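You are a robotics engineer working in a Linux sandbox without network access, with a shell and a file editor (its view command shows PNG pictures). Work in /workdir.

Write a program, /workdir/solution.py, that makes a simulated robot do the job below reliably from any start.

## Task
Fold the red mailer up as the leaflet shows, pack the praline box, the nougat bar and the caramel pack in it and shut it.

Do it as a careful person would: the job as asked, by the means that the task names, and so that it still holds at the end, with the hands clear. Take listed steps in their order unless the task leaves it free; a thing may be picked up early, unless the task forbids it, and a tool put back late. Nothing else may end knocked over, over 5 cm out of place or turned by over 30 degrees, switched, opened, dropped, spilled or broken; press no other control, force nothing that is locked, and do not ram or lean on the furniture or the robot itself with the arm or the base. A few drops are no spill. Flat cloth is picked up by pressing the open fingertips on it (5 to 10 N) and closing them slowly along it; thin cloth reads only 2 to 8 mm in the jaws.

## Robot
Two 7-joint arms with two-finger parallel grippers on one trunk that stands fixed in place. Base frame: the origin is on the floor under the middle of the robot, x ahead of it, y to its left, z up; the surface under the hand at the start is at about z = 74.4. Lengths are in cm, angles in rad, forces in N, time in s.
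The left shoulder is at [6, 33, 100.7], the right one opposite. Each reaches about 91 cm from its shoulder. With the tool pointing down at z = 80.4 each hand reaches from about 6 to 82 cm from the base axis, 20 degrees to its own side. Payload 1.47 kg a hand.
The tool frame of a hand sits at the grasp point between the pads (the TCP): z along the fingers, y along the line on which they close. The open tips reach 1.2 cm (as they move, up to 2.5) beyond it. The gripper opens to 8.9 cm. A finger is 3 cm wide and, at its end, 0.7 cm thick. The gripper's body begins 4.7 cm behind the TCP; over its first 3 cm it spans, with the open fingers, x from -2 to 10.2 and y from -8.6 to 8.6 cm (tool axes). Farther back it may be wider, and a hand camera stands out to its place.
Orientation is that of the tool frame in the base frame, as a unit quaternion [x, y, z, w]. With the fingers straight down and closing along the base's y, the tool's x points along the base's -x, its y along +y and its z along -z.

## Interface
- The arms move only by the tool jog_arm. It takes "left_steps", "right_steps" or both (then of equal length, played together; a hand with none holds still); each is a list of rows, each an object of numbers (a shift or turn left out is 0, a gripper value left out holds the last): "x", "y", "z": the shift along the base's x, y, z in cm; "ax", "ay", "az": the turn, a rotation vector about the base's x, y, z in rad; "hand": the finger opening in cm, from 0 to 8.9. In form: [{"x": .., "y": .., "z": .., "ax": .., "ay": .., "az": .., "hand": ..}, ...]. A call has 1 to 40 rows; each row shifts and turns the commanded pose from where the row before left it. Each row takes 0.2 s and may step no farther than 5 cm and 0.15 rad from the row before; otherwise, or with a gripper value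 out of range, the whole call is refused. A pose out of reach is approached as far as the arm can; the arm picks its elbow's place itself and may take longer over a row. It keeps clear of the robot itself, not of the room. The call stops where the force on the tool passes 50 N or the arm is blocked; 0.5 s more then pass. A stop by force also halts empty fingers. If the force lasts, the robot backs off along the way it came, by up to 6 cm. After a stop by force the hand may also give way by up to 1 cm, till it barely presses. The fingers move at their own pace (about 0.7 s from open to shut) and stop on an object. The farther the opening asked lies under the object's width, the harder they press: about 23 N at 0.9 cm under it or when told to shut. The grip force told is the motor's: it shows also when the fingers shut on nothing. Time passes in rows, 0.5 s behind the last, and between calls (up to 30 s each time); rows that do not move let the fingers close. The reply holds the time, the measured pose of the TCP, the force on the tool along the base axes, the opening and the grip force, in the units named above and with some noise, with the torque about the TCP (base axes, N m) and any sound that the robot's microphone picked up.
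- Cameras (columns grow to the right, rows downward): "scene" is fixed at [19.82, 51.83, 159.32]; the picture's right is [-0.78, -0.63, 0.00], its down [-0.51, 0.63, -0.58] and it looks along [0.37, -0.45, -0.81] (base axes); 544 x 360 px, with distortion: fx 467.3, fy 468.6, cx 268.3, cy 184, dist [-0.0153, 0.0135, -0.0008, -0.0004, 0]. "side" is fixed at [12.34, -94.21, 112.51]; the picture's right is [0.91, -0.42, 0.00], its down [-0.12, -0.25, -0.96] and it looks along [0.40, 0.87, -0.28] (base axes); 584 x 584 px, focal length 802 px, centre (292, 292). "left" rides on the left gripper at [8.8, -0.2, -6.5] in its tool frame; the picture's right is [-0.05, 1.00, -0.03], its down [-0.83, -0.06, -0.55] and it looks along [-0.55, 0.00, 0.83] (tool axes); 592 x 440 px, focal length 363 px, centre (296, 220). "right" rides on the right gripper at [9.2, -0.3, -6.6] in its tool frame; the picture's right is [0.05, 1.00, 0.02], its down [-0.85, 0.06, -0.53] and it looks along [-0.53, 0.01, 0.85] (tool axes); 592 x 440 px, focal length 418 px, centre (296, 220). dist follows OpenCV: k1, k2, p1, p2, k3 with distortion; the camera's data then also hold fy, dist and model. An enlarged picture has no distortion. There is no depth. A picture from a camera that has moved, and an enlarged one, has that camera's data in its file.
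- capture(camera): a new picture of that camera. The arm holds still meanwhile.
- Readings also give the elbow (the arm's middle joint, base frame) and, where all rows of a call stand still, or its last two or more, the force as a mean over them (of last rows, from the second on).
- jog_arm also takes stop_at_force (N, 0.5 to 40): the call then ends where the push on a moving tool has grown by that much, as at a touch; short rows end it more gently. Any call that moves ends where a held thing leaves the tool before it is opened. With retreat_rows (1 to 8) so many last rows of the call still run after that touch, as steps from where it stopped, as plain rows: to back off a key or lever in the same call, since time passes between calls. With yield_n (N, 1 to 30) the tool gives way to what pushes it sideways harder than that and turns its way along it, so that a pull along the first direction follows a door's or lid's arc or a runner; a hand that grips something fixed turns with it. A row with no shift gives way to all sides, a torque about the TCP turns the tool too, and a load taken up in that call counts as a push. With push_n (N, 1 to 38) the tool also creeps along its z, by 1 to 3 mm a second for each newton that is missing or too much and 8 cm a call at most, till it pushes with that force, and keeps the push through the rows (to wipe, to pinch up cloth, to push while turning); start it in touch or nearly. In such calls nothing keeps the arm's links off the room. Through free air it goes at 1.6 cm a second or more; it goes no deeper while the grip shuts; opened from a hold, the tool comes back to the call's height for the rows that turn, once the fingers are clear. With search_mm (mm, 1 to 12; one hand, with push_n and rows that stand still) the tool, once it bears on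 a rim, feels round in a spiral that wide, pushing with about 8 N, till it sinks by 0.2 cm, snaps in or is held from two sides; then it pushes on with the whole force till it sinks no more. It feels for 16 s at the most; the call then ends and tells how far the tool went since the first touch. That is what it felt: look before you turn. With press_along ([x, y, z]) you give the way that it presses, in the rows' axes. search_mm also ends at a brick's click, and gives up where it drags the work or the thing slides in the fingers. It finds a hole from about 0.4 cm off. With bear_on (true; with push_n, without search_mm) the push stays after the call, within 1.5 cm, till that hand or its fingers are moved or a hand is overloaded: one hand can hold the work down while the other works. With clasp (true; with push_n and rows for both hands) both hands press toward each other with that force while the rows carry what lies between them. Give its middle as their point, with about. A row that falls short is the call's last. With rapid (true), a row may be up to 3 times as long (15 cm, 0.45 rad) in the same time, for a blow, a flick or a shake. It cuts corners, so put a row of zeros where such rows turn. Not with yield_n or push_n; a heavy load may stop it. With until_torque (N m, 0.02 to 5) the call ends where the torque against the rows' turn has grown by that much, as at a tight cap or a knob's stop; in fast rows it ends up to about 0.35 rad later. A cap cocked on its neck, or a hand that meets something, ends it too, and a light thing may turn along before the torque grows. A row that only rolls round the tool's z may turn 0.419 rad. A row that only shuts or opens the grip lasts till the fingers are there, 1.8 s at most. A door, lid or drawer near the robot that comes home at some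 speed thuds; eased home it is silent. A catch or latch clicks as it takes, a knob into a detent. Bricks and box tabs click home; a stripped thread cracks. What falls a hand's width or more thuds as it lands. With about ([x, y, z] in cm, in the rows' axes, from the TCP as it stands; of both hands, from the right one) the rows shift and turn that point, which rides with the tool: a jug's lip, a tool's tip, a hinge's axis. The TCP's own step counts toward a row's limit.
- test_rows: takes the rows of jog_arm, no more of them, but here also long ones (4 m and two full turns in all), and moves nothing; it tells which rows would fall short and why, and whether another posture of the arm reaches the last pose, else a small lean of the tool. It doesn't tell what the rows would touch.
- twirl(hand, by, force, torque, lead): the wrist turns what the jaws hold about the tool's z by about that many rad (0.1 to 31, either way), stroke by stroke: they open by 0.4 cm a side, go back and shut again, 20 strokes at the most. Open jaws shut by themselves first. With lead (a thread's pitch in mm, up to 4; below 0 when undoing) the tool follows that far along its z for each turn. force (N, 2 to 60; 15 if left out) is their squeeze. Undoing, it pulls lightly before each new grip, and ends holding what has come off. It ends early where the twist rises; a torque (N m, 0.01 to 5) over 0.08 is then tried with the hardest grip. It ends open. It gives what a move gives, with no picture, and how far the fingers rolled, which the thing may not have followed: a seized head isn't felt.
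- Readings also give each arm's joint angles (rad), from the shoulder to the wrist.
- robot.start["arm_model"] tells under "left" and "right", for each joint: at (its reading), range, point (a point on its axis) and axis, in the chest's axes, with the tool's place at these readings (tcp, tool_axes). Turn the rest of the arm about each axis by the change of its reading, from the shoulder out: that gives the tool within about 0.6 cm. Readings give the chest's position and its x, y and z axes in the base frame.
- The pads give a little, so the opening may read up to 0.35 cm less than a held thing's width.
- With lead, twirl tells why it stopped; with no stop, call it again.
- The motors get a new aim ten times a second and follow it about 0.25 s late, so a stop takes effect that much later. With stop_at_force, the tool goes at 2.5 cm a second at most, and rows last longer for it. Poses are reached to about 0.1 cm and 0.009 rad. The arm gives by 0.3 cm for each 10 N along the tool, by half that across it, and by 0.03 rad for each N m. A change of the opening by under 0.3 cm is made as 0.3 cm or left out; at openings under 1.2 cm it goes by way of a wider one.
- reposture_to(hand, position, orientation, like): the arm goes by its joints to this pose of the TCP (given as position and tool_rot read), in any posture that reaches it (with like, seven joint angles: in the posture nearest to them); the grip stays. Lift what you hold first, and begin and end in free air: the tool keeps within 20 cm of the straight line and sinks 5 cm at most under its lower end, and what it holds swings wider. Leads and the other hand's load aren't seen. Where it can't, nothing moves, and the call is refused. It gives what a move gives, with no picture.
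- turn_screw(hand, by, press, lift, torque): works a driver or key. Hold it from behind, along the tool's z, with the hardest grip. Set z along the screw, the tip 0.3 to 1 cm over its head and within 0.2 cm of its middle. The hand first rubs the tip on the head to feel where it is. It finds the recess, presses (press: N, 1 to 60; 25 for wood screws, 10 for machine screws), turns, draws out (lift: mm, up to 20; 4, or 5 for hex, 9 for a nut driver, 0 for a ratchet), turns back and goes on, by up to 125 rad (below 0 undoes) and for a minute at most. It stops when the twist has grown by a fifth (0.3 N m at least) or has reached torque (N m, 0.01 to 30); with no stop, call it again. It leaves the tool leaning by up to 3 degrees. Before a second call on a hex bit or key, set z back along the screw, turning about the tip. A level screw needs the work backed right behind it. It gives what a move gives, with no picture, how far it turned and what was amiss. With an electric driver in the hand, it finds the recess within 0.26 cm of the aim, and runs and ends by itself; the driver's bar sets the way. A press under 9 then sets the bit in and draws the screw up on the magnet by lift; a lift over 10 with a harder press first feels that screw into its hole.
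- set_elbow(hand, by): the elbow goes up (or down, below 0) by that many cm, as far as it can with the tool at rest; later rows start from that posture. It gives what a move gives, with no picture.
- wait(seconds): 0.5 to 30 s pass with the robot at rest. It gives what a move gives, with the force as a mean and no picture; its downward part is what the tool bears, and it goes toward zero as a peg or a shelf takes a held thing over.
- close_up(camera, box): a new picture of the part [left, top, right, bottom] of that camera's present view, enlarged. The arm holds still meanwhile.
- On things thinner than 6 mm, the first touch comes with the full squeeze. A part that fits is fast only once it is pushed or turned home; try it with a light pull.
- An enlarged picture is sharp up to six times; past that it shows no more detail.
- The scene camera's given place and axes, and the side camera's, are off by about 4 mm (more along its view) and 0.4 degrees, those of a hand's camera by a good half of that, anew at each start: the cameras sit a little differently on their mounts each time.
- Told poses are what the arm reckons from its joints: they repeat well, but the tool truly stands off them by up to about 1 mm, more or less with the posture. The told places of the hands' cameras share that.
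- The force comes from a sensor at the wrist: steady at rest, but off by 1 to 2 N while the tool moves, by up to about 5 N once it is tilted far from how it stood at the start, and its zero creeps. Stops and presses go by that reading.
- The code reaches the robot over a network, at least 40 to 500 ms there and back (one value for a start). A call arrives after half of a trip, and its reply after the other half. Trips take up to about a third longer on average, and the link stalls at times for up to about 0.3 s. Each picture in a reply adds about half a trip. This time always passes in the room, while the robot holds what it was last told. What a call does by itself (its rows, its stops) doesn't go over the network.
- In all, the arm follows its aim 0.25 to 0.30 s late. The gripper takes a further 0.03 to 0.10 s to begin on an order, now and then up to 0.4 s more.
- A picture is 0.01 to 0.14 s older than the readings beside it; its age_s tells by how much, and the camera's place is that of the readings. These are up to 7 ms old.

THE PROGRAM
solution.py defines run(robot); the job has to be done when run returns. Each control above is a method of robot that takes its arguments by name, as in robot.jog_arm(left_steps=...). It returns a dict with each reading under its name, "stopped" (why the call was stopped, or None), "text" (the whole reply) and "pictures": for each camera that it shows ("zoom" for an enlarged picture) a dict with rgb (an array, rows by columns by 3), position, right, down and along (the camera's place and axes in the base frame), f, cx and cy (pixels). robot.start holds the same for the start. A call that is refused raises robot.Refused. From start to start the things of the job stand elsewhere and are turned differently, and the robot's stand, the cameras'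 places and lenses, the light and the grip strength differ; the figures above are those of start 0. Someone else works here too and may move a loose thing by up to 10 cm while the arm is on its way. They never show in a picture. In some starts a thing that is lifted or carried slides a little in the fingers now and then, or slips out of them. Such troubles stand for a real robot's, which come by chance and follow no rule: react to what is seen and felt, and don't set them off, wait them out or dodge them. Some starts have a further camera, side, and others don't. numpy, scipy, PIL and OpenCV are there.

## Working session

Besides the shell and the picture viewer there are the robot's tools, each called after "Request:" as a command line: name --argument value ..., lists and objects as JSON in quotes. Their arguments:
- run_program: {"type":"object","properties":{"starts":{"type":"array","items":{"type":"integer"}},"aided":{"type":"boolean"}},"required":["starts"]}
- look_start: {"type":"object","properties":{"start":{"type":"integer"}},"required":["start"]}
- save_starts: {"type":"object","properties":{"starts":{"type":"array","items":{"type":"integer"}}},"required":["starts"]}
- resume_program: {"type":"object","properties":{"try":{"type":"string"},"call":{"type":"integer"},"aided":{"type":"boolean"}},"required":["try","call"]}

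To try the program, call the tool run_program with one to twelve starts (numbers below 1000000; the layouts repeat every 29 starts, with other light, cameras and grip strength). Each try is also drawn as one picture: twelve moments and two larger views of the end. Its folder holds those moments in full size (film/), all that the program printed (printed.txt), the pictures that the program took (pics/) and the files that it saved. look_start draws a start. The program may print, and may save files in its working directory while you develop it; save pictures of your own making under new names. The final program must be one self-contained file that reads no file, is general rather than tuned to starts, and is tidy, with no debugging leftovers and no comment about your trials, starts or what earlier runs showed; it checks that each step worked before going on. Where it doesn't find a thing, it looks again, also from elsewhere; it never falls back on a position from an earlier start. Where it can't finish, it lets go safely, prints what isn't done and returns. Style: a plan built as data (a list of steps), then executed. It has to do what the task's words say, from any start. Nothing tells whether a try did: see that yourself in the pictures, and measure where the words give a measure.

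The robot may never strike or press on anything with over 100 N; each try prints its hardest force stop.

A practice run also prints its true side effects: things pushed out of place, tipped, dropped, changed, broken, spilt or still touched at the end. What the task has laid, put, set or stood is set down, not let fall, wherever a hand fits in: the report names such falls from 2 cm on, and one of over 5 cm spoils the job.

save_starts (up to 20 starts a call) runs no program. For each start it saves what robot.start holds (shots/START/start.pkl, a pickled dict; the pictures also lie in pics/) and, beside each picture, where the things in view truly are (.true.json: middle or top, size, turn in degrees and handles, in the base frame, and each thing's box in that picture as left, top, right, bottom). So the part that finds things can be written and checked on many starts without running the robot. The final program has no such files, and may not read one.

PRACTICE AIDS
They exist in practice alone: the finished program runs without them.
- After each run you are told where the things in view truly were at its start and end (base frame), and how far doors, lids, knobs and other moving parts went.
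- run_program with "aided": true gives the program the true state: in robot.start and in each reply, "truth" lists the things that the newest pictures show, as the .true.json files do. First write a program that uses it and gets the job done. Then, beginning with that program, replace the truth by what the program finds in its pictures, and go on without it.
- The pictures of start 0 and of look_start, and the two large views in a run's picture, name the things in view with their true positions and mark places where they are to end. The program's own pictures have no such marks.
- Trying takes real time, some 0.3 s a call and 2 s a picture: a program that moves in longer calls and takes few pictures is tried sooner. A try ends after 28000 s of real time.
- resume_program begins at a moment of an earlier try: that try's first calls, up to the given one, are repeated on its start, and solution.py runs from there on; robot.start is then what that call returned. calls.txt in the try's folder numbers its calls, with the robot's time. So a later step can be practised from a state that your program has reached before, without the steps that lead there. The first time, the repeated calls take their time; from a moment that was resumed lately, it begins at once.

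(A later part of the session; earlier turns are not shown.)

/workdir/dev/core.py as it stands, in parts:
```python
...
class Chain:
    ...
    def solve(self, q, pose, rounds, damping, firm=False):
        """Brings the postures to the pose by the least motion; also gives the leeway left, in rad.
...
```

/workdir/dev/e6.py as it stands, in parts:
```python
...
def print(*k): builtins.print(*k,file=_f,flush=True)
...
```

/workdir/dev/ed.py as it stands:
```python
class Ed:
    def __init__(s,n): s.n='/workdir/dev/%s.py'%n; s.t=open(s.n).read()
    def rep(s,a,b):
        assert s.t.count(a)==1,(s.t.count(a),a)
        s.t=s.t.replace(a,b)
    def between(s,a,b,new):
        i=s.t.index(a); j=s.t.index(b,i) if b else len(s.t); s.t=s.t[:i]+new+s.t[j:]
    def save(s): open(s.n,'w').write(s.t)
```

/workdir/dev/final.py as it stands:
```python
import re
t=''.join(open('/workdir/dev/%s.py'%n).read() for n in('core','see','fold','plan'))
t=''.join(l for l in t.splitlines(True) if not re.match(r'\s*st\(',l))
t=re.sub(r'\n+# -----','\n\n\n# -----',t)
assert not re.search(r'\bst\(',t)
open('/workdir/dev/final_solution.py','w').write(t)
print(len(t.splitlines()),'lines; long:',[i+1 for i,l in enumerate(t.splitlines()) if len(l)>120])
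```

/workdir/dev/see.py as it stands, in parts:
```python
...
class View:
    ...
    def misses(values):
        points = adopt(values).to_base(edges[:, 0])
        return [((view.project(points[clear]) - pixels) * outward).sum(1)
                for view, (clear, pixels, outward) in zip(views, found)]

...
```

Request:
resume_program --try "090_start68" --call 466 --aided true

```text
start 68: the program ran to its end; ended at 1057 s after 46 calls; force stops 0; side effects: none; picture: runs/099_start68/film.png
truly, at the start (base frame, cm): red mailer middle [37.6, 21.8, 73.4], turned -87.0 degrees; praline box middle [36.0, -10.8, 74.1], turned -85.0 degrees; red mailer inside top [38.0, 21.8, 73.5], turned -87.0 degrees; nougat bar middle [60.9, 0.9, 74.0], turned 125.0 degrees; caramel pack middle [45.7, -7.6, 74.1], turned 80.0 degrees; red mailer right inner wall middle [38.6, 1.5, 73.4], turned to 0.0 degrees (shut 90.0, open 0.0); red mailer right wall top middle [38.4, 5.2, 73.4], turned to 0.0 degrees (shut 90.0, open 0.0); red mailer right outer wall middle [38.2, 9.0, 73.4], turned to -0.0 degrees (shut 90.0, open 0.0); red mailer right back ear middle [47.4, 10.6, 73.4], turned to 0.0 degrees (shut 90.0, open 0.0); red mailer left outer wall middle [37.0, 34.6, 73.4], turned to -0.0 degrees (shut 90.0, open 0.0); red mailer back wall middle [47.0, 22.2, 73.4], turned to -0.0 degrees (shut 90.0, open 0.0); red mailer front wall middle [28.3, 21.3, 73.4], turned to 0.0 degrees (shut 90.0, open 0.0); red mailer left back ear middle [46.3, 33.8, 73.4], turned to 0.0 degrees (shut 90.0, open 0.0); red mailer left wall top middle [36.8, 38.3, 73.4], turned to 0.0 degrees (shut 90.0, open 0.0); red mailer left front ear middle [27.8, 33.0, 73.4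], turned to -0.0 degrees (shut 90.0, open 0.0); red mailer right lid wing middle [56.7, 11.9, 73.4], turned to 0.0 degrees (shut 90.0, open 0.0)
truly, at the end (base frame, cm): caramel pack middle [39.9, 20.7, 77.6], turned 96.0 degrees; red mailer left wall top middle [40.0, 30.1, 80.3], turned to 91.7 degrees (shut 90.0, open 0.0); red mailer right wall top middle [42.4, 12.2, 80.3], turned to 88.5 degrees (shut 90.0, open 0.0); red mailer left outer wall middle [40.0, 30.4, 76.9], turned to 89.6 degrees (shut 90.0, open 0.0); red mailer left lid wing middle [40.4, 28.7, 77.5], turned to 102.1 degrees (shut 90.0, open 0.0); red mailer right outer wall middle [42.4, 11.8, 76.9], turned to 89.6 degrees (shut 90.0, open 0.0); red mailer left inner wall middle [40.1, 29.7, 76.9], turned to 87.7 degrees (shut 90.0, open 0.0); red mailer right lid wing middle [42.3, 13.4, 77.5], turned to 99.5 degrees (shut 90.0, open 0.0); red mailer right inner wall middle [42.3, 12.5, 76.9], turned to 90.9 degrees (shut 90.0, open 0.0); red mailer left back ear middle [43.2, 30.5, 76.7], turned to 89.5 degrees (shut 90.0, open 0.0); red mailer lid middle [41.3, 21.1, 80.1], turned to 91.5 degrees (shut 90.0, open 0.0); gingerbread roof plank middle [30.9, 56.8, 73.6], turned -6.0 degrees; gingerbread roof plank middle [38.5, 58.9, 73.6], turned 4.0 degrees; gingerbread roof plank middle [45.9, 57.0, 73.6], turned -14.0 degrees; red mailer front wall middle [35.3, 20.4, 76.8], turned to 89.6 degrees (shut 90.0, open 0.0); red mailer tuck flap middle [35.6, 20.4, 76.7], turned to 88.1 degrees (shut 90.0, open 0.0)
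truly, parts that move: red mailer right inner wall turns from 90 (shut) to 0 (open) degrees: 0 at the start, 0 to 90.9 on the way, 90.9 at the end; red mailer right wall top turns from 90 (shut) to 0 (open) degrees: 0 at the start, 0 to 88.6 on the way, 88.5 at the end; red mailer right outer wall turns from 90 (shut) to 0 (open) degrees: -0 at the start, -0 to 89.6 on the way, 89.6 at the end; red mailer right back ear turns from 90 (shut) to 0 (open) degrees: 0 at the start, 0 to 0 on the way, 0 at the end; red mailer left outer wall turns from 90 (shut) to 0 (open) degrees: -0 at the start, -0 to 90.3 on the way, 89.6 at the end; red mailer back wall turns from 90 (shut) to 0 (open) degrees: -0 at the start, -0 to 91.1 on the way, 90.7 at the end; red mailer front wall turns from 90 (shut) to 0 (open) degrees: 0 at the start, 0 to 91.1 on the way, 89.6 at the end; red mailer left back ear turns from 90 (shut) to 0 (open) degrees: 0 at the start, 0 to 90 on the way, 89.5 at the end
```

```bash
cd /workdir; dev/l 099 | grep -v STATE
```

```text
#### runs/099_start68
== shut the lid 0 951
  down r F[-0.7 -0.1  0.8] w0.00 l F[-0.7  0.4  8.6] w8.05  L=82 LLW=102 RLW=100 TF=3
  firm r F[-0.4  0.   0.8] w0.00 l F[-2.9  0.8 28. ] w8.44  L=82 LLW=102 RLW=100 TF=3
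  bent [ 0.09 10.57  8.26] r F[-2.2  0.7 -0.2] w0.00  L=45 LLW=102 RLW=100 TF=113
  horn [-5.98 -3.33  9.38] r F[-3.8  0.2 12.9] w0.00  L=54 LLW=102 RLW=100 TF=110
  pressed to 50 l F[ 2.4 -0.4  3.4] w0.00 r F[-5.  -1.2 14.6] w0.00  L=54 LLW=102 RLW=100 TF=110
  tilted r F[-3.  -1.4 15. ] w0.00 l F[-0.1  0.4  2.2] w0.00  L=52 LLW=102 RLW=100 TF=112
  pressed to 69 l F[1.4 0.5 2.7] w0.00 r F[-3.2 -1.5 15.3] w0.00  L=68 LLW=102 RLW=100 TF=114
  pressed to 86 l F[-0.9  0.8  1.1] w0.00 r F[-0.4 -0.1  0.2] w8.57 [0.5 0.2 0.1] 2/0 L=86 LLW=102 RLW=100 TF=93
  home -0.12 l F[-0.9  0.5  0.9] w0.00 [0.5 0.2 0.1] 2/0 L=92 LLW=102 RLW=100 TF=88
  card 0.00   L=92 LLW=102 RLW=100
```

```bash
cd /workdir; python3 dev/final.py; python3 - <<'E'
import ast,re,collections
t=open('/workdir/dev/final_solution.py').read(); tree=ast.parse(t)
for i,l in enumerate(t.splitlines()):
    if len(l)>120: print(i+1,l)
loads=collections.Counter(n.id for n in ast.walk(tree) if isinstance(n,ast.Name) and isinstance(n.ctx,ast.Load))
attrs=collections.Counter(n.attr for n in ast.walk(tree) if isinstance(n,ast.Attribute) and isinstance(n.ctx,ast.Load))
for n in ast.walk(tree):
    if isinstance(n,(ast.FunctionDef,ast.ClassDef)) and not loads[n.name] and not attrs[n.name]: print('unused def',n.name)
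    if isinstance(n,ast.FunctionDef):
        l={m.id for m in ast.walk(n) if isinstance(m,ast.Name) and isinstance(m.ctx,ast.Load)}
        s={m.id for m in ast.walk(n) if isinstance(m,ast.Name) and isinstance(m.ctx,ast.Store)}|{a.arg for a in n.args.args}
        if s-l-{'_'}: print(n.name,s-l-{'_'})
    if isinstance(n,(ast.Import,ast.ImportFrom)):
        for a in n.names:
            if not loads[a.asname or a.name]: print('unused import',a.name)
for n in tree.body:
    if isinstance(n,ast.Assign):
        for m in ast.walk(n.targets[0]):
            if isinstance(m,ast.Name) and not loads[m.id]: print('unused const',m.id)
print(re.findall(r'.*(?:truth|open\(|pickle|trial|\brun \d|start \d).*',t))
E
```

```text
1354 lines; long: [199, 515]
199             change = (rates @ np.linalg.solve(rates.swapaxes(1, 2) @ rates + damping * np.eye(6), miss[..., None]))[..., 0]
515     return place, min(np.sum(np.abs(miss) < 2) / max(count, 0.7 * len(edges)) for miss, count in zip(misses(best), in_sight))
unused def run
[]
```

```bash
cd /workdir; python3 - <<'E'
import sys; sys.path.insert(0,'dev')
from ed import Ed
e=Ed('core')
e.rep('''            change = (rates @ np.linalg.solve(rates.swapaxes(1, 2) @ rates + damping * np.eye(6), miss[..., None]))[..., 0]
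''','''            damped = rates.swapaxes(1, 2) @ rates + damping * np.eye(6)
            change = (rates @ np.linalg.solve(damped, miss[..., None]))[..., 0]
''')
e.save()
e=Ed('see')
e.rep('''    return place, min(np.sum(np.abs(miss) < 2) / max(count, 0.7 * len(edges)) for miss, count in zip(misses(best), in_sight))
''','''    met = [np.sum(np.abs(miss) < 2) for miss in misses(best)]
    return place, np.min(met / np.maximum(in_sight, 0.7 * len(edges)))
''')
e.save()
E
python3 dev/final.py; dev/mk; python3 -c "
import numpy as np
print(np.min([np.int64(3),np.int64(4)]/np.maximum([5,9],7.0)))"
```

```text
1356 lines; long: []
0.42857142857142855
```

Request:
run_program --starts '[117,120,121,123,125,126,128,129,130,150]' --aided true

```text
start 117: the program ran to its end; ended at 1107 s after 523 calls; force stops 0; side effects: none; picture: runs/100_start117/film.png
truly, at the start (base frame, cm): red mailer middle [34.1, 10.9, 74.7], turned -120.0 degrees; praline box middle [35.2, -31.4, 75.3], turned 97.0 degrees; red mailer inside top [34.4, 10.7, 74.8], turned -120.0 degrees; nougat bar middle [24.6, -20.0, 75.4], turned 69.0 degrees; caramel pack middle [48.3, -24.3, 75.3], turned 127.0 degrees; red mailer back wall middle [42.2, 6.2, 74.7], turned to -0.0 degrees (shut 90.0, open 0.0); red mailer right back ear middle [36.1, -3.8, 74.7], turned to 0.0 degrees (shut 90.0, open 0.0); red mailer lid middle [50.1, 1.5, 74.7], turned to -0.0 degrees (shut 90.0, open 0.0); red mailer right outer wall middle [27.6, -0.1, 74.7], turned to -0.0 degrees (shut 90.0, open 0.0); red mailer right lid wing middle [44.6, -7.8, 74.7], turned to 0.0 degrees (shut 90.0, open 0.0); red mailer left back ear middle [47.9, 16.3, 74.7], turned to 0.0 degrees (shut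 90.0, open 0.0); red mailer right wall top middle [25.7, -3.4, 74.7], turned to 0.0 degrees (shut 90.0, open 0.0); red mailer front wall middle [26.1, 15.6, 74.7], turned to 0.0 degrees (shut 90.0, open 0.0); red mailer left outer wall middle [40.6, 21.9, 74.7], turned to -0.0 degrees (shut 90.0, open 0.0); red mailer left lid wing middle [55.5, 10.8, 74.7], turned to 0.0 degrees (shut 90.0, open 0.0); red mailer right inner wall middle [23.8, -6.6, 74.7], turned to 0.0 degrees (shut 90.0, open 0.0)
truly, at the end (base frame, cm): red mailer middle [42.5, 6.2, 74.7], turned -101.0 degrees; praline box middle [42.6, 6.1, 75.6], turned 168.0 degrees; red mailer inside top [42.8, 6.1, 74.8], turned -101.0 degrees; nougat bar middle [41.3, 6.4, 77.3], turned 78.0 degrees; caramel pack middle [41.1, 6.5, 79.0], turned 78.0 degrees; red mailer left wall top middle [44.2, 15.0, 81.6], turned to 91.8 degrees (shut 90.0, open 0.0); red mailer right wall top middle [40.7, -2.7, 81.6], turned to 89.7 degrees (shut 90.0, open 0.0); red mailer left outer wall middle [44.3, 15.3, 78.2], turned to 89.6 degrees (shut 90.0, open 0.0); red mailer right outer wall middle [40.6, -3.0, 78.2], turned to 89.6 degrees (shut 90.0, open 0.0); red mailer left lid wing middle [44.1, 13.7, 78.9], turned to 101.2 degrees (shut 90.0, open 0.0); red mailer right front ear middle [37.5, -2.0, 78.0], turned to 89.5 degrees (shut 90.0, open 0.0); red mailer right lid wing middle [41.1, -1.4, 78.9], turned to 101.0 degrees (shut 90.0, open 0.0); red mailer left inner wall middle [44.2, 14.6, 78.2], turned to 87.6 degrees (shut 90.0, open 0.0); red mailer left front ear middle [41.0, 15.6, 78.0], turned to 89.5 degrees (shut 90.0, open 0.0); red mailer right inner wall middle [40.8, -2.3, 78.2], turned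 to 89.7 degrees (shut 90.0, open 0.0); red mailer left back ear middle [47.4, 14.4, 78.0], turned to 89.5 degrees (shut 90.0, open 0.0)
truly, parts that move: red mailer back wall turns from 90 (shut) to 0 (open) degrees: -0 at the start, -0.1 to 131.5 on the way, 90.4 at the end; red mailer right back ear turns from 90 (shut) to 0 (open) degrees: 0 at the start, 0 to 153.4 on the way, 89.5 at the end; red mailer lid turns from 90 (shut) to 0 (open) degrees: -0 at the start, -10.8 to 91.5 on the way, 91.5 at the end; red mailer right outer wall turns from 90 (shut) to 0 (open) degrees: -0 at the start, -5.9 to 90.5 on the way, 89.6 at the end; red mailer right lid wing turns from 90 (shut) to 0 (open) degrees: 0 at the start, -6.4 to 169 on the way, 101 at the end; red mailer left back ear turns from 90 (shut) to 0 (open) degrees: 0 at the start, -2.9 to 154.2 on the way, 89.5 at the end; red mailer right wall top turns from 90 (shut) to 0 (open) degrees: 0 at the start, -3 to 91.8 on the way, 89.7 at the end; red mailer front wall turns from 90 (shut) to 0 (open) degrees: 0 at the start, 0 to 132.5 on the way, 89.9 at the end
The mailer is folded, packed and shut.

start 120: the program ran to its end; ended at 1207 s after 542 calls; force stops 0; side effects: none; picture: runs/100_start120/film.png
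truly, at the start (base frame, cm): red mailer middle [56.7, 24.1, 74.5], turned -137.0 degrees; praline box middle [46.6, -4.7, 75.2], turned 89.0 degrees; red mailer inside top [57.0, 23.8, 74.7], turned -137.0 degrees; nougat bar middle [72.8, -9.5, 75.1], turned -125.0 degrees; caramel pack middle [54.9, -19.4, 75.1], turned 171.0 degrees; red mailer front wall middle [50.3, 30.8, 74.5], turned to 0.0 degrees (shut 90.0, open 0.0); red mailer right front ear middle [41.9, 22.8, 74.5], turned to -0.0 degrees (shut 90.0, open 0.0); red mailer right inner wall middle [41.9, 10.1, 74.5], turned to 0.0 degrees (shut 90.0, open 0.0); red mailer right lid wing middle [61.6, 3.2, 74.5], turned to 0.0 degrees (shut 90.0, open 0.0); red mailer right back ear middle [54.5, 9.4, 74.5], turned to 0.0 degrees (shut 90.0, open 0.0); red mailer left front ear middle [58.8, 38.7, 74.5], turned to -0.0 degrees (shut 90.0, open 0.0); red mailer right wall top middle [44.6, 12.7, 74.5], turned to 0.0 degrees (shut 90.0, open 0.0); red mailer right outer wall middle [47.4, 15.3, 74.5], turned to -0.0 degrees (shut 90.0, open 0.0); red mailer left outer wall middle [66.0, 32.8, 74.5], turned to -0.0 degrees (shut 90.0, open 0.0); red mailer back wall middle [63.1, 17.2, 74.5], turned to -0.0 degrees (shut 90.0, open 0.0); red mailer left wall top middle [68.8, 35.4, 74.5], turned to 0.0 degrees (shut 90.0, open 0.0)
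truly, at the end (base frame, cm): red mailer middle [54.6, 20.1, 74.5], turned -102.0 degrees; praline box middle [54.7, 20.0, 75.5], turned 168.0 degrees; red mailer inside top [55.0, 20.0, 74.7], turned -102.0 degrees; nougat bar middle [53.5, 20.6, 77.0], turned -102.0 degrees; caramel pack middle [53.4, 20.3, 78.5], turned 78.0 degrees; red mailer left wall top middle [56.5, 28.9, 81.4], turned to 91.6 degrees (shut 90.0, open 0.0); red mailer right wall top middle [52.7, 11.3, 81.4], turned to 88.1 degrees (shut 90.0, open 0.0); red mailer left outer wall middle [56.6, 29.3, 78.0], turned to 89.6 degrees (shut 90.0, open 0.0); red mailer right outer wall middle [52.7, 11.0, 78.0], turned to 89.6 degrees (shut 90.0, open 0.0); red mailer left lid wing middle [56.4, 27.7, 78.7], turned to 100.3 degrees (shut 90.0, open 0.0); red mailer right front ear middle [49.5, 12.0, 77.9], turned to 89.5 degrees (shut 90.0, open 0.0); red mailer right lid wing middle [53.1, 12.5, 78.7], turned to 99.9 degrees (shut 90.0, open 0.0); red mailer left front ear middle [53.3, 29.6, 77.9], turned to 89.5 degrees (shut 90.0, open 0.0); red mailer left inner wall middle [56.4, 28.6, 78.0], turned to 87.8 degrees (shut 90.0, open 0.0); red mailer right inner wall middle [52.8, 11.7, 78.1], turned to 91.3 degrees (shut 90.0, open 0.0); red mailer left back ear middle [59.6, 28.3, 77.8], turned to 89.5 degrees (shut 90.0, open 0.0)
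truly, parts that move: red mailer front wall turns from 90 (shut) to 0 (open) degrees: 0 at the start, 0 to 132.4 on the way, 89.4 at the end; red mailer right front ear turns from 90 (shut) to 0 (open) degrees: -0 at the start, -0 to 157.5 on the way, 89.5 at the end; red mailer right inner wall turns from 90 (shut) to 0 (open) degrees: 0 at the start, 0 to 132 on the way, 91.3 at the end; red mailer right lid wing turns from 90 (shut) to 0 (open) degrees: 0 at the start, -4.1 to 167.1 on the way, 99.9 at the end; red mailer right back ear turns from 90 (shut) to 0 (open) degrees: 0 at the start, -3.7 to 153.3 on the way, 89.5 at the end; red mailer left front ear turns from 90 (shut) to 0 (open) degrees: -0 at the start, -2 to 157.7 on the way, 89.5 at the end; red mailer right wall top turns from 90 (shut) to 0 (open) degrees: 0 at the start, -1.7 to 90 on the way, 88.1 at the end; red mailer right outer wall turns from 90 (shut) to 0 (open) degrees: -0 at the start, -5.7 to 90.5 on the way, 89.6 at the end
The mailer is folded, packed and shut.

start 121: the program ran to its end; ended at 1173 s after 509 calls; force stops 0; side effects: none; picture: runs/100_start121/film.png
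truly, at the start (base frame, cm): red mailer middle [44.7, 23.1, 73.3], turned -105.0 degrees; praline box middle [59.1, -11.1, 74.0], turned -81.0 degrees; red mailer inside top [45.1, 23.0, 73.4], turned -105.0 degrees; nougat bar middle [67.8, -13.1, 73.9], turned -107.0 degrees; caramel pack middle [41.7, -13.4, 73.9], turned -79.0 degrees; red mailer back wall middle [53.8, 20.7, 73.3], turned to -0.0 degrees (shut 90.0, open 0.0); red mailer right inner wall middle [39.5, 3.5, 73.3], turned to 0.0 degrees (shut 90.0, open 0.0); red mailer front wall middle [35.7, 25.5, 73.3], turned to 0.0 degrees (shut 90.0, open 0.0); red mailer left outer wall middle [48.0, 35.5, 73.3], turned to -0.0 degrees (shut 90.0, open 0.0); red mailer left back ear middle [56.6, 32.0, 73.3], turned to 0.0 degrees (shut 90.0, open 0.0); red mailer right outer wall middle [41.5, 10.7, 73.3], turned to -0.0 degrees (shut 90.0, open 0.0); red mailer right back ear middle [50.7, 9.5, 73.3], turned to 0.0 degrees (shut 90.0, open 0.0); red mailer lid middle [62.7, 18.4, 73.3], turned to -0.0 degrees (shut 90.0, open 0.0); red mailer left wall top middle [48.9, 39.1, 73.3], turned to 0.0 degrees (shut 90.0, open 0.0); red mailer left front ear middle [38.8, 36.7, 73.3], turned to -0.0 degrees (shut 90.0, open 0.0); red mailer right wall top middle [40.5, 7.1, 73.3], turned to 0.0 degrees (shut 90.0, open 0.0)
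truly, at the end (base frame, cm): red mailer middle [46.2, 23.5, 73.3], turned -98.0 degrees; praline box middle [46.3, 23.4, 74.3], turned -8.0 degrees; red mailer inside top [46.6, 23.4, 73.4], turned -98.0 degrees; nougat bar middle [45.1, 23.6, 75.9], turned -98.0 degrees; caramel pack middle [45.0, 23.7, 77.5], turned -98.0 degrees; red mailer right wall top middle [44.9, 14.6, 80.2], turned to 87.0 degrees (shut 90.0, open 0.0); red mailer left wall top middle [47.4, 32.4, 80.2], turned to 83.5 degrees (shut 90.0, open 0.0); red mailer right outer wall middle [44.9, 14.2, 76.8], turned to 89.6 degrees (shut 90.0, open 0.0); red mailer left outer wall middle [47.5, 32.8, 76.8], turned to 89.6 degrees (shut 90.0, open 0.0); red mailer right front ear middle [41.7, 15.0, 76.6], turned to 89.5 degrees (shut 90.0, open 0.0); red mailer right lid wing middle [45.3, 15.9, 77.5], turned to 101.6 degrees (shut 90.0, open 0.0); red mailer left lid wing middle [47.4, 31.1, 77.5], turned to 101.7 degrees (shut 90.0, open 0.0); red mailer left inner wall middle [47.4, 32.1, 76.9], turned to 95.9 degrees (shut 90.0, open 0.0); red mailer right inner wall middle [45.0, 14.9, 76.8], turned to 92.4 degrees (shut 90.0, open 0.0); red mailer left front ear middle [44.2, 32.9, 76.6], turned to 89.5 degrees (shut 90.0, open 0.0); red mailer left back ear middle [50.6, 32.0, 76.6], turned to 89.5 degrees (shut 90.0, open 0.0)
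truly, parts that move: red mailer back wall turns from 90 (shut) to 0 (open) degrees: -0 at the start, -0.1 to 132.2 on the way, 90.5 at the end; red mailer right inner wall turns from 90 (shut) to 0 (open) degrees: 0 at the start, 0 to 132 on the way, 92.4 at the end; red mailer front wall turns from 90 (shut) to 0 (open) degrees: 0 at the start, 0 to 133.1 on the way, 89.9 at the end; red mailer left outer wall turns from 90 (shut) to 0 (open) degrees: -0 at the start, -0 to 90.5 on the way, 89.6 at the end; red mailer left back ear turns from 90 (shut) to 0 (open) degrees: 0 at the start, 0 to 154.6 on the way, 89.5 at the end; red mailer right outer wall turns from 90 (shut) to 0 (open) degrees: -0 at the start, -5.3 to 90.5 on the way, 89.6 at the end; red mailer right back ear turns from 90 (shut) to 0 (open) degrees: 0 at the start, -3.2 to 154.6 on the way, 89.5 at the end; red mailer lid turns from 90 (shut) to 0 (open) degrees: -0 at the start, -10 to 91.5 on the way, 91.5 at the end
The mailer is folded, packed and shut.

start 123: the program ran to its end; ended at 1152 s after 529 calls; force stops 0; side effects: none; picture: runs/100_start123/film.png
truly, at the start (base frame, cm): red mailer middle [48.7, 26.7, 73.2], turned -82.0 degrees; praline box middle [47.1, -16.3, 74.0], turned -89.0 degrees; red mailer inside top [49.1, 26.7, 73.4], turned -82.0 degrees; nougat bar middle [62.8, 4.1, 73.9], turned 8.0 degrees; caramel pack middle [73.6, -7.8, 73.9], turned 136.0 degrees; red mailer left outer wall middle [46.9, 39.4, 73.2], turned to -0.0 degrees (shut 90.0, open 0.0); red mailer left front ear middle [38.0, 36.9, 73.2], turned to -0.0 degrees (shut 90.0, open 0.0); red mailer left wall top middle [46.4, 43.1, 73.2], turned to 0.0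 degrees (shut 90.0, open 0.0); red mailer front wall middle [39.5, 25.4, 73.2], turned to 0.0 degrees (shut 90.0, open 0.0); red mailer left back ear middle [56.2, 39.5, 73.2], turned to 0.0 degrees (shut 90.0, open 0.0); red mailer right inner wall middle [51.6, 6.6, 73.2], turned to 0.0 degrees (shut 90.0, open 0.0); red mailer left inner wall middle [45.9, 46.8, 73.2], turned to 0.0 degrees (shut 90.0, open 0.0); red mailer back wall middle [58.0, 28.0, 73.2], turned to -0.0 degrees (shut 90.0, open 0.0); red mailer right wall top middle [51.0, 10.3, 73.2], turned to 0.0 degrees (shut 90.0, open 0.0); red mailer right front ear middle [41.2, 13.9, 73.2], turned to -0.0 degrees (shut 90.0, open 0.0); red mailer right outer wall middle [50.5, 14.0, 73.2], turned to -0.0 degrees (shut 90.0, open 0.0)
truly, at the end (base frame, cm): red mailer middle [47.9, 22.5, 73.2], turned -77.0 degrees; praline box middle [48.1, 22.3, 74.3], turned 12.0 degrees; red mailer inside top [48.3, 22.6, 73.4], turned -77.0 degrees; nougat bar middle [46.8, 22.3, 76.0], turned -78.0 degrees; caramel pack middle [46.7, 22.1, 77.6], turned -78.0 degrees; red mailer left wall top middle [45.9, 31.3, 80.2], turned to 88.0 degrees (shut 90.0, open 0.0); red mailer right wall top middle [49.9, 13.7, 80.2], turned to 90.0 degrees (shut 90.0, open 0.0); red mailer left outer wall middle [45.8, 31.6, 76.7], turned to 89.6 degrees (shut 90.0, open 0.0); red mailer left lid wing middle [46.3, 30.0, 77.4], turned to 101.6 degrees (shut 90.0, open 0.0); red mailer right outer wall middle [50.0, 13.4, 76.7], turned to 89.6 degrees (shut 90.0, open 0.0); red mailer left inner wall middle [46.0, 30.9, 76.8], turned to 91.4 degrees (shut 90.0, open 0.0); red mailer right front ear middle [46.7, 13.0, 76.6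], turned to 89.5 degrees (shut 90.0, open 0.0); red mailer left front ear middle [42.7, 30.5, 76.6], turned to 89.5 degrees (shut 90.0, open 0.0); red mailer right lid wing middle [49.8, 15.0, 77.4], turned to 100.9 degrees (shut 90.0, open 0.0); red mailer right inner wall middle [49.8, 14.1, 76.8], turned to 89.4 degrees (shut 90.0, open 0.0); red mailer left back ear middle [49.0, 32.0, 76.5], turned to 89.5 degrees (shut 90.0, open 0.0)
truly, parts that move: red mailer left outer wall turns from 90 (shut) to 0 (open) degrees: -0 at the start, -0 to 90.5 on the way, 89.6 at the end; red mailer left front ear turns from 90 (shut) to 0 (open) degrees: -0 at the start, -1.9 to 156.5 on the way, 89.5 at the end; red mailer left wall top turns from 90 (shut) to 0 (open) degrees: 0 at the start, -2.2 to 91.1 on the way, 88 at the end; red mailer front wall turns from 90 (shut) to 0 (open) degrees: 0 at the start, 0 to 132.8 on the way, 89.4 at the end; red mailer left back ear turns from 90 (shut) to 0 (open) degrees: 0 at the start, 0 to 155.4 on the way, 89.5 at the end; red mailer right inner wall turns from 90 (shut) to 0 (open) degrees: 0 at the start, 0 to 134.1 on the way, 89.4 at the end; red mailer left inner wall turns from 90 (shut) to 0 (open) degrees: 0 at the start, 0 to 128.8 on the way, 91.4 at the end; red mailer back wall turns from 90 (shut) to 0 (open) degrees: -0 at the start, -0.1 to 132.4 on the way, 90.8 at the end
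The mailer is folded, packed and shut.

start 125: the program ran to its end; ended at 1084 s after 513 calls; force stops 0; side effects: none; picture: runs/100_start125/film.png
truly, at the start (base frame, cm): red mailer middle [43.8, 24.8, 74.6], turned -71.0 degrees; praline box middle [62.9, -10.2, 75.2], turned -171.0 degrees; red mailer inside top [44.2, 25.0, 74.7], turned -71.0 degrees; nougat bar middle [42.9, -5.2, 75.2], turned -174.0 degrees; caramel pack middle [37.4, -23.4, 75.2], turned -169.0 degrees; red mailer front wall middle [34.9, 21.9, 74.6], turned to 0.0 degrees (shut 90.0, open 0.0); red mailer left front ear middle [31.3, 32.9, 74.6], turned to -0.0 degrees (shut 90.0, open 0.0); red mailer left outer wall middle [39.7, 37.0, 74.6], turned to -0.0 degrees (shut 90.0, open 0.0); red mailer right inner wall middle [50.2, 5.6, 74.6], turned to 0.0 degrees (shut 90.0, open 0.0); red mailer right front ear middle [38.7, 10.9, 74.6], turned to -0.0 degrees (shut 90.0, open 0.0); red mailer left wall top middle [38.5, 40.6, 74.6], turned to 0.0 degrees (shut 90.0, open 0.0); red mailer right wall top middle [49.1, 9.1, 74.6], turned to 0.0 degrees (shut 90.0, open 0.0); red mailer back wall middle [52.7, 27.8, 74.6], turned to -0.0 degrees (shut 90.0, open 0.0); red mailer left back ear middle [48.8, 38.8, 74.6], turned to 0.0 degrees (shut 90.0, open 0.0); red mailer left inner wall middle [37.3, 44.1, 74.6], turned to 0.0 degrees (shut 90.0, open 0.0); red mailer right outer wall middle [47.9, 12.7, 74.6], turned to -0.0 degrees (shut 90.0, open 0.0)
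truly, at the end (base frame, cm): red mailer middle [42.4, 24.9, 74.6], turned -67.0 degrees; praline box middle [42.8, 25.0, 75.5], turned -158.0 degrees; red mailer inside top [42.8, 25.0, 74.7], turned -67.0 degrees; nougat bar middle [41.6, 24.4, 77.1], turned 112.0 degrees; caramel pack middle [41.3, 24.4, 78.7], turned -68.0 degrees; red mailer right wall top middle [46.0, 16.6, 81.5], turned to 90.0 degrees (shut 90.0, open 0.0); red mailer left wall top middle [38.9, 33.1, 81.5], turned to 89.4 degrees (shut 90.0, open 0.0); red mailer right outer wall middle [46.1, 16.3, 78.0], turned to 89.6 degrees (shut 90.0, open 0.0); red mailer right front ear middle [43.0, 15.3, 77.9], turned to 89.5 degrees (shut 90.0, open 0.0); red mailer left outer wall middle [38.7, 33.4, 78.0], turned to 89.6 degrees (shut 90.0, open 0.0); red mailer right lid wing middle [45.6, 17.9, 78.7], turned to 102.1 degrees (shut 90.0, open 0.0); red mailer left lid wing middle [39.5, 32.0, 78.7], turned to 100.2 degrees (shut 90.0, open 0.0); red mailer right inner wall middle [45.9, 16.9, 78.1], turned to 89.4 degrees (shut 90.0, open 0.0); red mailer left inner wall middle [39.0, 32.8, 78.1], turned to 90.0 degrees (shut 90.0, open 0.0); red mailer left front ear middle [35.9, 31.8, 77.9], turned to 89.5 degrees (shut 90.0, open 0.0); red mailer left back ear middle [41.8, 34.4, 77.8], turned to 89.5 degrees (shut 90.0, open 0.0)
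truly, parts that move: red mailer front wall turns from 90 (shut) to 0 (open) degrees: 0 at the start, 0 to 132.6 on the way, 89.4 at the end; red mailer left front ear turns from 90 (shut) to 0 (open) degrees: -0 at the start, -2 to 156.4 on the way, 89.5 at the end; red mailer left outer wall turns from 90 (shut) to 0 (open) degrees: -0 at the start, -0 to 91.1 on the way, 89.6 at the end; red mailer right inner wall turns from 90 (shut) to 0 (open) degrees: 0 at the start, 0 to 132.2 on the way, 89.4 at the end; red mailer right front ear turns from 90 (shut) to 0 (open) degrees: -0 at the start, -0 to 157.6 on the way, 89.5 at the end; red mailer left wall top turns from 90 (shut) to 0 (open) degrees: 0 at the start, 0 to 92.4 on the way, 89.4 at the end; red mailer right wall top turns from 90 (shut) to 0 (open) degrees: 0 at the start, -2.8 to 91.9 on the way, 90 at the end; red mailer back wall turns from 90 (shut) to 0 (open) degrees: -0 at the start, -0.1 to 132.2 on the way, 90.8 at the end
The mailer is folded, packed and shut.

start 126: the program ran to its end; ended at 1186 s after 531 calls; force stops 0; side effects: none; picture: runs/100_start126/film.png
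truly, at the start (base frame, cm): red mailer middle [37.6, 21.8, 73.4], turned -87.0 degrees; praline box middle [36.0, -10.8, 74.1], turned -85.0 degrees; red mailer inside top [38.0, 21.8, 73.5], turned -87.0 degrees; nougat bar middle [60.9, 1.0, 74.0], turned 125.0 degrees; caramel pack middle [45.7, -7.5, 74.1], turned 80.0 degrees; red mailer right inner wall middle [38.6, 1.5, 73.4], turned to 0.0 degrees (shut 90.0, open 0.0); red mailer right wall top middle [38.4, 5.2, 73.4], turned to 0.0 degrees (shut 90.0, open 0.0); red mailer right back ear middle [47.4, 10.6, 73.4], turned to 0.0 degrees (shut 90.0, open 0.0); red mailer right outer wall middle [38.2, 9.0, 73.4], turned to -0.0 degrees (shut 90.0, open 0.0); red mailer left back ear middle [46.2, 33.8, 73.4], turned to 0.0 degrees (shut 90.0, open 0.0); red mailer left outer wall middle [37.0, 34.6, 73.4], turned to -0.0 degrees (shut 90.0, open 0.0); red mailer back wall middle [47.0, 22.2, 73.4], turned to -0.0 degrees (shut 90.0, open 0.0); red mailer left wall top middle [36.8, 38.4, 73.4], turned to 0.0 degrees (shut 90.0, open 0.0); red mailer right lid wing middle [56.7, 11.9, 73.4], turned to 0.0 degrees (shut 90.0, open 0.0); red mailer left inner wall middle [36.6, 42.1, 73.4], turned to 0.0 degrees (shut 90.0, open 0.0); red mailer left lid wing middle [55.6, 33.4, 73.4], turned to 0.0 degrees (shut 90.0, open 0.0)
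truly, at the end (base frame, cm): praline box middle [41.5, 21.7, 74.4], turned 7.0 degrees; nougat bar middle [40.0, 21.7, 76.0], turned 97.0 degrees; caramel pack middle [40.0, 21.6, 77.6], turned 97.0 degrees; red mailer left wall top middle [40.1, 30.7, 80.3], turned to 90.9 degrees (shut 90.0, open 0.0); red mailer right wall top middle [42.5, 12.8, 80.3], turned to 91.7 degrees (shut 90.0, open 0.0); red mailer left outer wall middle [40.1, 31.0, 76.9], turned to 89.6 degrees (shut 90.0, open 0.0); red mailer left lid wing middle [40.5, 29.5, 77.5], turned to 100.0 degrees (shut 90.0, open 0.0); red mailer right outer wall middle [42.6, 12.5, 76.9], turned to 89.6 degrees (shut 90.0, open 0.0); red mailer right lid wing middle [42.5, 14.1, 77.5], turned to 100.1 degrees (shut 90.0, open 0.0); red mailer left inner wall middle [40.2, 30.3, 76.9], turned to 88.5 degrees (shut 90.0, open 0.0); red mailer right inner wall middle [42.5, 13.2, 76.9], turned to 87.7 degrees (shut 90.0, open 0.0); red mailer lid middle [41.4, 21.8, 80.0], turned to 91.5 degrees (shut 90.0, open 0.0); gingerbread roof plank middle [30.9, 56.8, 73.6], turned -6.0 degrees; gingerbread roof plank middle [38.5, 59.0, 73.6], turned 4.0 degrees; gingerbread roof plank middle [45.9, 57.1, 73.6], turned -14.0 degrees; red mailer front wall middle [35.5, 21.0, 76.8], turned to 89.6 degrees (shut 90.0, open 0.0)
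truly, parts that move: red mailer right inner wall turns from 90 (shut) to 0 (open) degrees: 0 at the start, 0 to 130.8 on the way, 87.7 at the end; red mailer right wall top turns from 90 (shut) to 0 (open) degrees: 0 at the start, -3.1 to 93.5 on the way, 91.7 at the end; red mailer right back ear turns from 90 (shut) to 0 (open) degrees: 0 at the start, -4 to 153.4 on the way, 89.5 at the end; red mailer right outer wall turns from 90 (shut) to 0 (open) degrees: -0 at the start, -5.3 to 90.5 on the way, 89.6 at the end; red mailer left back ear turns from 90 (shut) to 0 (open) degrees: 0 at the start, 0 to 154.8 on the way, 89.5 at the end; red mailer left outer wall turns from 90 (shut) to 0 (open) degrees: -0 at the start, -0 to 90.4 on the way, 89.6 at the end; red mailer back wall turns from 90 (shut) to 0 (open) degrees: -0 at the start, -0.1 to 132.2 on the way, 90.8 at the end; red mailer left wall top turns from 90 (shut) to 0 (open) degrees: 0 at the start, -3.1 to 93 on the way, 90.9 at the end
Could not pack the praline box: stopped in row 5 (right hand): the held thing left the tool; the commanded pose is now the measured one
The mailer is folded, packed and shut.

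start 128: the program ran to its end; ended at 1192 s after 552 calls; force stops 0; side effects: none; picture: runs/100_start128/film.png
truly, at the start (base frame, cm): red mailer middle [34.3, 18.2, 74.8], turned -87.0 degrees; praline box middle [51.4, -15.2, 75.5], turned 44.0 degrees; red mailer inside top [34.7, 18.2, 75.0], turned -87.0 degrees; nougat bar middle [37.4, -12.7, 75.4], turned 76.0 degrees; caramel pack middle [50.8, -0.5, 75.4], turned -3.0 degrees; red mailer back wall middle [43.6, 18.6, 74.8], turned to -0.0 degrees (shut 90.0, open 0.0); red mailer lid middle [52.8, 19.1, 74.8], turned to -0.0 degrees (shut 90.0, open 0.0); red mailer right back ear middle [44.1, 7.0, 74.8], turned to 0.0 degrees (shut 90.0, open 0.0); red mailer left back ear middle [42.9, 30.2, 74.8], turned to 0.0 degrees (shut 90.0, open 0.0); red mailer right lid wing middle [53.4, 8.3, 74.8], turned to 0.0 degrees (shut 90.0, open 0.0); red mailer left lid wing middle [52.3, 29.9, 74.8], turned to 0.0 degrees (shut 90.0, open 0.0); red mailer right outer wall middle [34.9, 5.4, 74.8], turned to -0.0 degrees (shut 90.0, open 0.0); red mailer left outer wall middle [33.7, 31.0, 74.8], turned to -0.0 degrees (shut 90.0, open 0.0); red mailer right inner wall middle [35.3, -2.1, 74.8], turned to 0.0 degrees (shut 90.0, open 0.0); red mailer front wall middle [25.0, 17.7, 74.8], turned to 0.0 degrees (shut 90.0, open 0.0); red mailer right wall top middle [35.1, 1.6, 74.8], turned to 0.0 degrees (shut 90.0, open 0.0)
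truly, at the end (base frame, cm): red mailer middle [41.0, 13.6, 74.8], turned -81.0 degrees; praline box middle [41.2, 13.5, 75.8], turned -171.0 degrees; red mailer inside top [41.4, 13.7, 75.0], turned -81.0 degrees; nougat bar middle [40.0, 13.4, 77.3], turned 99.0 degrees; caramel pack middle [40.0, 13.4, 78.9], turned -81.0 degrees; red mailer left wall top middle [39.6, 22.5, 81.7], turned to 89.9 degrees (shut 90.0, open 0.0); red mailer right wall top middle [42.5, 4.7, 81.7], turned to 90.5 degrees (shut 90.0, open 0.0); red mailer left outer wall middle [39.5, 22.9, 78.3], turned to 89.6 degrees (shut 90.0, open 0.0); red mailer left lid wing middle [40.0, 21.3, 79.0], turned to 101.1 degrees (shut 90.0, open 0.0); red mailer right outer wall middle [42.5, 4.4, 78.3], turned to 89.6 degrees (shut 90.0, open 0.0); red mailer left inner wall middle [39.6, 22.2, 78.3], turned to 89.5 degrees (shut 90.0, open 0.0); red mailer left front ear middle [36.4, 22.0, 78.1], turned to 89.5 degrees (shut 90.0, open 0.0); red mailer right front ear middle [39.2, 4.2, 78.1], turned to 89.5 degrees (shut 90.0, open 0.0); red mailer right lid wing middle [42.4, 6.0, 79.0], turned to 100.7 degrees (shut 90.0, open 0.0); red mailer right inner wall middle [42.4, 5.1, 78.3], turned to 88.9 degrees (shut 90.0, open 0.0); red mailer left back ear middle [42.8, 23.0, 78.1], turned to 89.5 degrees (shut 90.0, open 0.0)
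truly, parts that move: red mailer back wall turns from 90 (shut) to 0 (open) degrees: -0 at the start, -0.1 to 131.9 on the way, 90.7 at the end; red mailer lid turns from 90 (shut) to 0 (open) degrees: -0 at the start, -9.7 to 91.5 on the way, 91.5 at the end; red mailer right back ear turns from 90 (shut) to 0 (open) degrees: 0 at the start, -3.8 to 153.9 on the way, 89.5 at the end; red mailer left back ear turns from 90 (shut) to 0 (open) degrees: 0 at the start, 0 to 155.4 on the way, 89.5 at the end; red mailer right lid wing turns from 90 (shut) to 0 (open) degrees: 0 at the start, -5 to 168.8 on the way, 100.7 at the end; red mailer left lid wing turns from 90 (shut) to 0 (open) degrees: 0 at the start, 0 to 169.2 on the way, 101.1 at the end; red mailer right outer wall turns from 90 (shut) to 0 (open) degrees: -0 at the start, -5.5 to 90.5 on the way, 89.6 at the end; red mailer left outer wall turns from 90 (shut) to 0 (open) degrees: -0 at the start, -0 to 90.5 on the way, 89.6 at the end
The mailer is folded, packed and shut.

start 129: the program ran to its end; ended at 1124 s after 532 calls; force stops 0; side effects: none; picture: runs/100_start129/film.png
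truly, at the start (base frame, cm): red mailer middle [52.0, 21.2, 74.4], turned -92.0 degrees; praline box middle [45.1, -19.2, 75.1], turned 54.0 degrees; red mailer inside top [52.4, 21.2, 74.5], turned -92.0 degrees; nougat bar middle [70.5, -15.1, 75.0], turned -138.0 degrees; caramel pack middle [67.4, -3.7, 75.0], turned -66.0 degrees; red mailer right inner wall middle [51.2, 0.9, 74.4], turned to 0.0 degrees (shut 90.0, open 0.0); red mailer front wall middle [42.7, 21.6, 74.4], turned to 0.0 degrees (shut 90.0, open 0.0); red mailer right front ear middle [42.3, 10.0, 74.4], turned to -0.0 degrees (shut 90.0, open 0.0); red mailer right wall top middle [51.4, 4.7, 74.4], turned to 0.0 degrees (shut 90.0, open 0.0); red mailer right outer wall middle [51.5, 8.4, 74.4], turned to -0.0 degrees (shut 90.0, open 0.0); red mailer left front ear middle [43.2, 33.2, 74.4], turned to -0.0 degrees (shut 90.0, open 0.0); red mailer back wall middle [61.4, 20.9, 74.4], turned to -0.0 degrees (shut 90.0, open 0.0); red mailer left outer wall middle [52.5, 34.0, 74.4], turned to -0.0 degrees (shut 90.0, open 0.0); red mailer right back ear middle [60.8, 9.3, 74.4], turned to 0.0 degrees (shut 90.0, open 0.0); red mailer left wall top middle [52.6, 37.8, 74.4], turned to 0.0 degrees (shut 90.0, open 0.0); red mailer left back ear middle [61.6, 32.5, 74.4], turned to 0.0 degrees (shut 90.0, open 0.0)
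truly, at the end (base frame, cm): red mailer middle [50.5, 21.6, 74.4], turned -87.0 degrees; praline box middle [50.5, 21.5, 75.4], turned -177.0 degrees; red mailer inside top [50.9, 21.6, 74.5], turned -87.0 degrees; nougat bar middle [49.4, 21.4, 77.0], turned -87.0 degrees; caramel pack middle [49.3, 21.4, 78.6], turned -87.0 degrees; red mailer right wall top middle [51.0, 12.5, 81.3], turned to 88.7 degrees (shut 90.0, open 0.0); red mailer left wall top middle [49.9, 30.6, 81.3], turned to 91.3 degrees (shut 90.0, open 0.0); red mailer right outer wall middle [51.0, 12.2, 77.9], turned to 89.6 degrees (shut 90.0, open 0.0); red mailer left outer wall middle [49.9, 30.9, 77.9], turned to 89.6 degrees (shut 90.0, open 0.0); red mailer right front ear middle [47.7, 12.4, 77.7], turned to 89.5 degrees (shut 90.0, open 0.0); red mailer right lid wing middle [51.0, 13.9, 78.5], turned to 101.4 degrees (shut 90.0, open 0.0); red mailer left lid wing middle [50.2, 29.2, 78.5], turned to 101.3 degrees (shut 90.0, open 0.0); red mailer right inner wall middle [51.0, 12.9, 77.9], turned to 90.7 degrees (shut 90.0, open 0.0); red mailer left front ear middle [46.6, 30.4, 77.7], turned to 89.5 degrees (shut 90.0, open 0.0); red mailer left inner wall middle [50.0, 30.2, 77.9], turned to 88.2 degrees (shut 90.0, open 0.0); red mailer left back ear middle [53.1, 30.7, 77.7], turned to 89.5 degrees (shut 90.0, open 0.0)
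truly, parts that move: red mailer right inner wall turns from 90 (shut) to 0 (open) degrees: 0 at the start, 0 to 133.2 on the way, 90.7 at the end; red mailer front wall turns from 90 (shut) to 0 (open) degrees: 0 at the start, 0 to 132.6 on the way, 89.4 at the end; red mailer right front ear turns from 90 (shut) to 0 (open) degrees: -0 at the start, -0 to 157.9 on the way, 89.5 at the end; red mailer right wall top turns from 90 (shut) to 0 (open) degrees: 0 at the start, -3 to 91 on the way, 88.7 at the end; red mailer right outer wall turns from 90 (shut) to 0 (open) degrees: -0 at the start, -4.8 to 90.5 on the way, 89.6 at the end; red mailer left front ear turns from 90 (shut) to 0 (open) degrees: -0 at the start, -1.7 to 158.1 on the way, 89.5 at the end; red mailer back wall turns from 90 (shut) to 0 (open) degrees: -0 at the start, -0.1 to 132.3 on the way, 90.8 at the end; red mailer left outer wall turns from 90 (shut) to 0 (open) degrees: -0 at the start, -0 to 90.5 on the way, 89.6 at the end
The mailer is folded, packed and shut.

start 130: the program ran to its end; ended at 1212 s after 508 calls; force stops 0; side effects: none; picture: runs/100_start130/film.png
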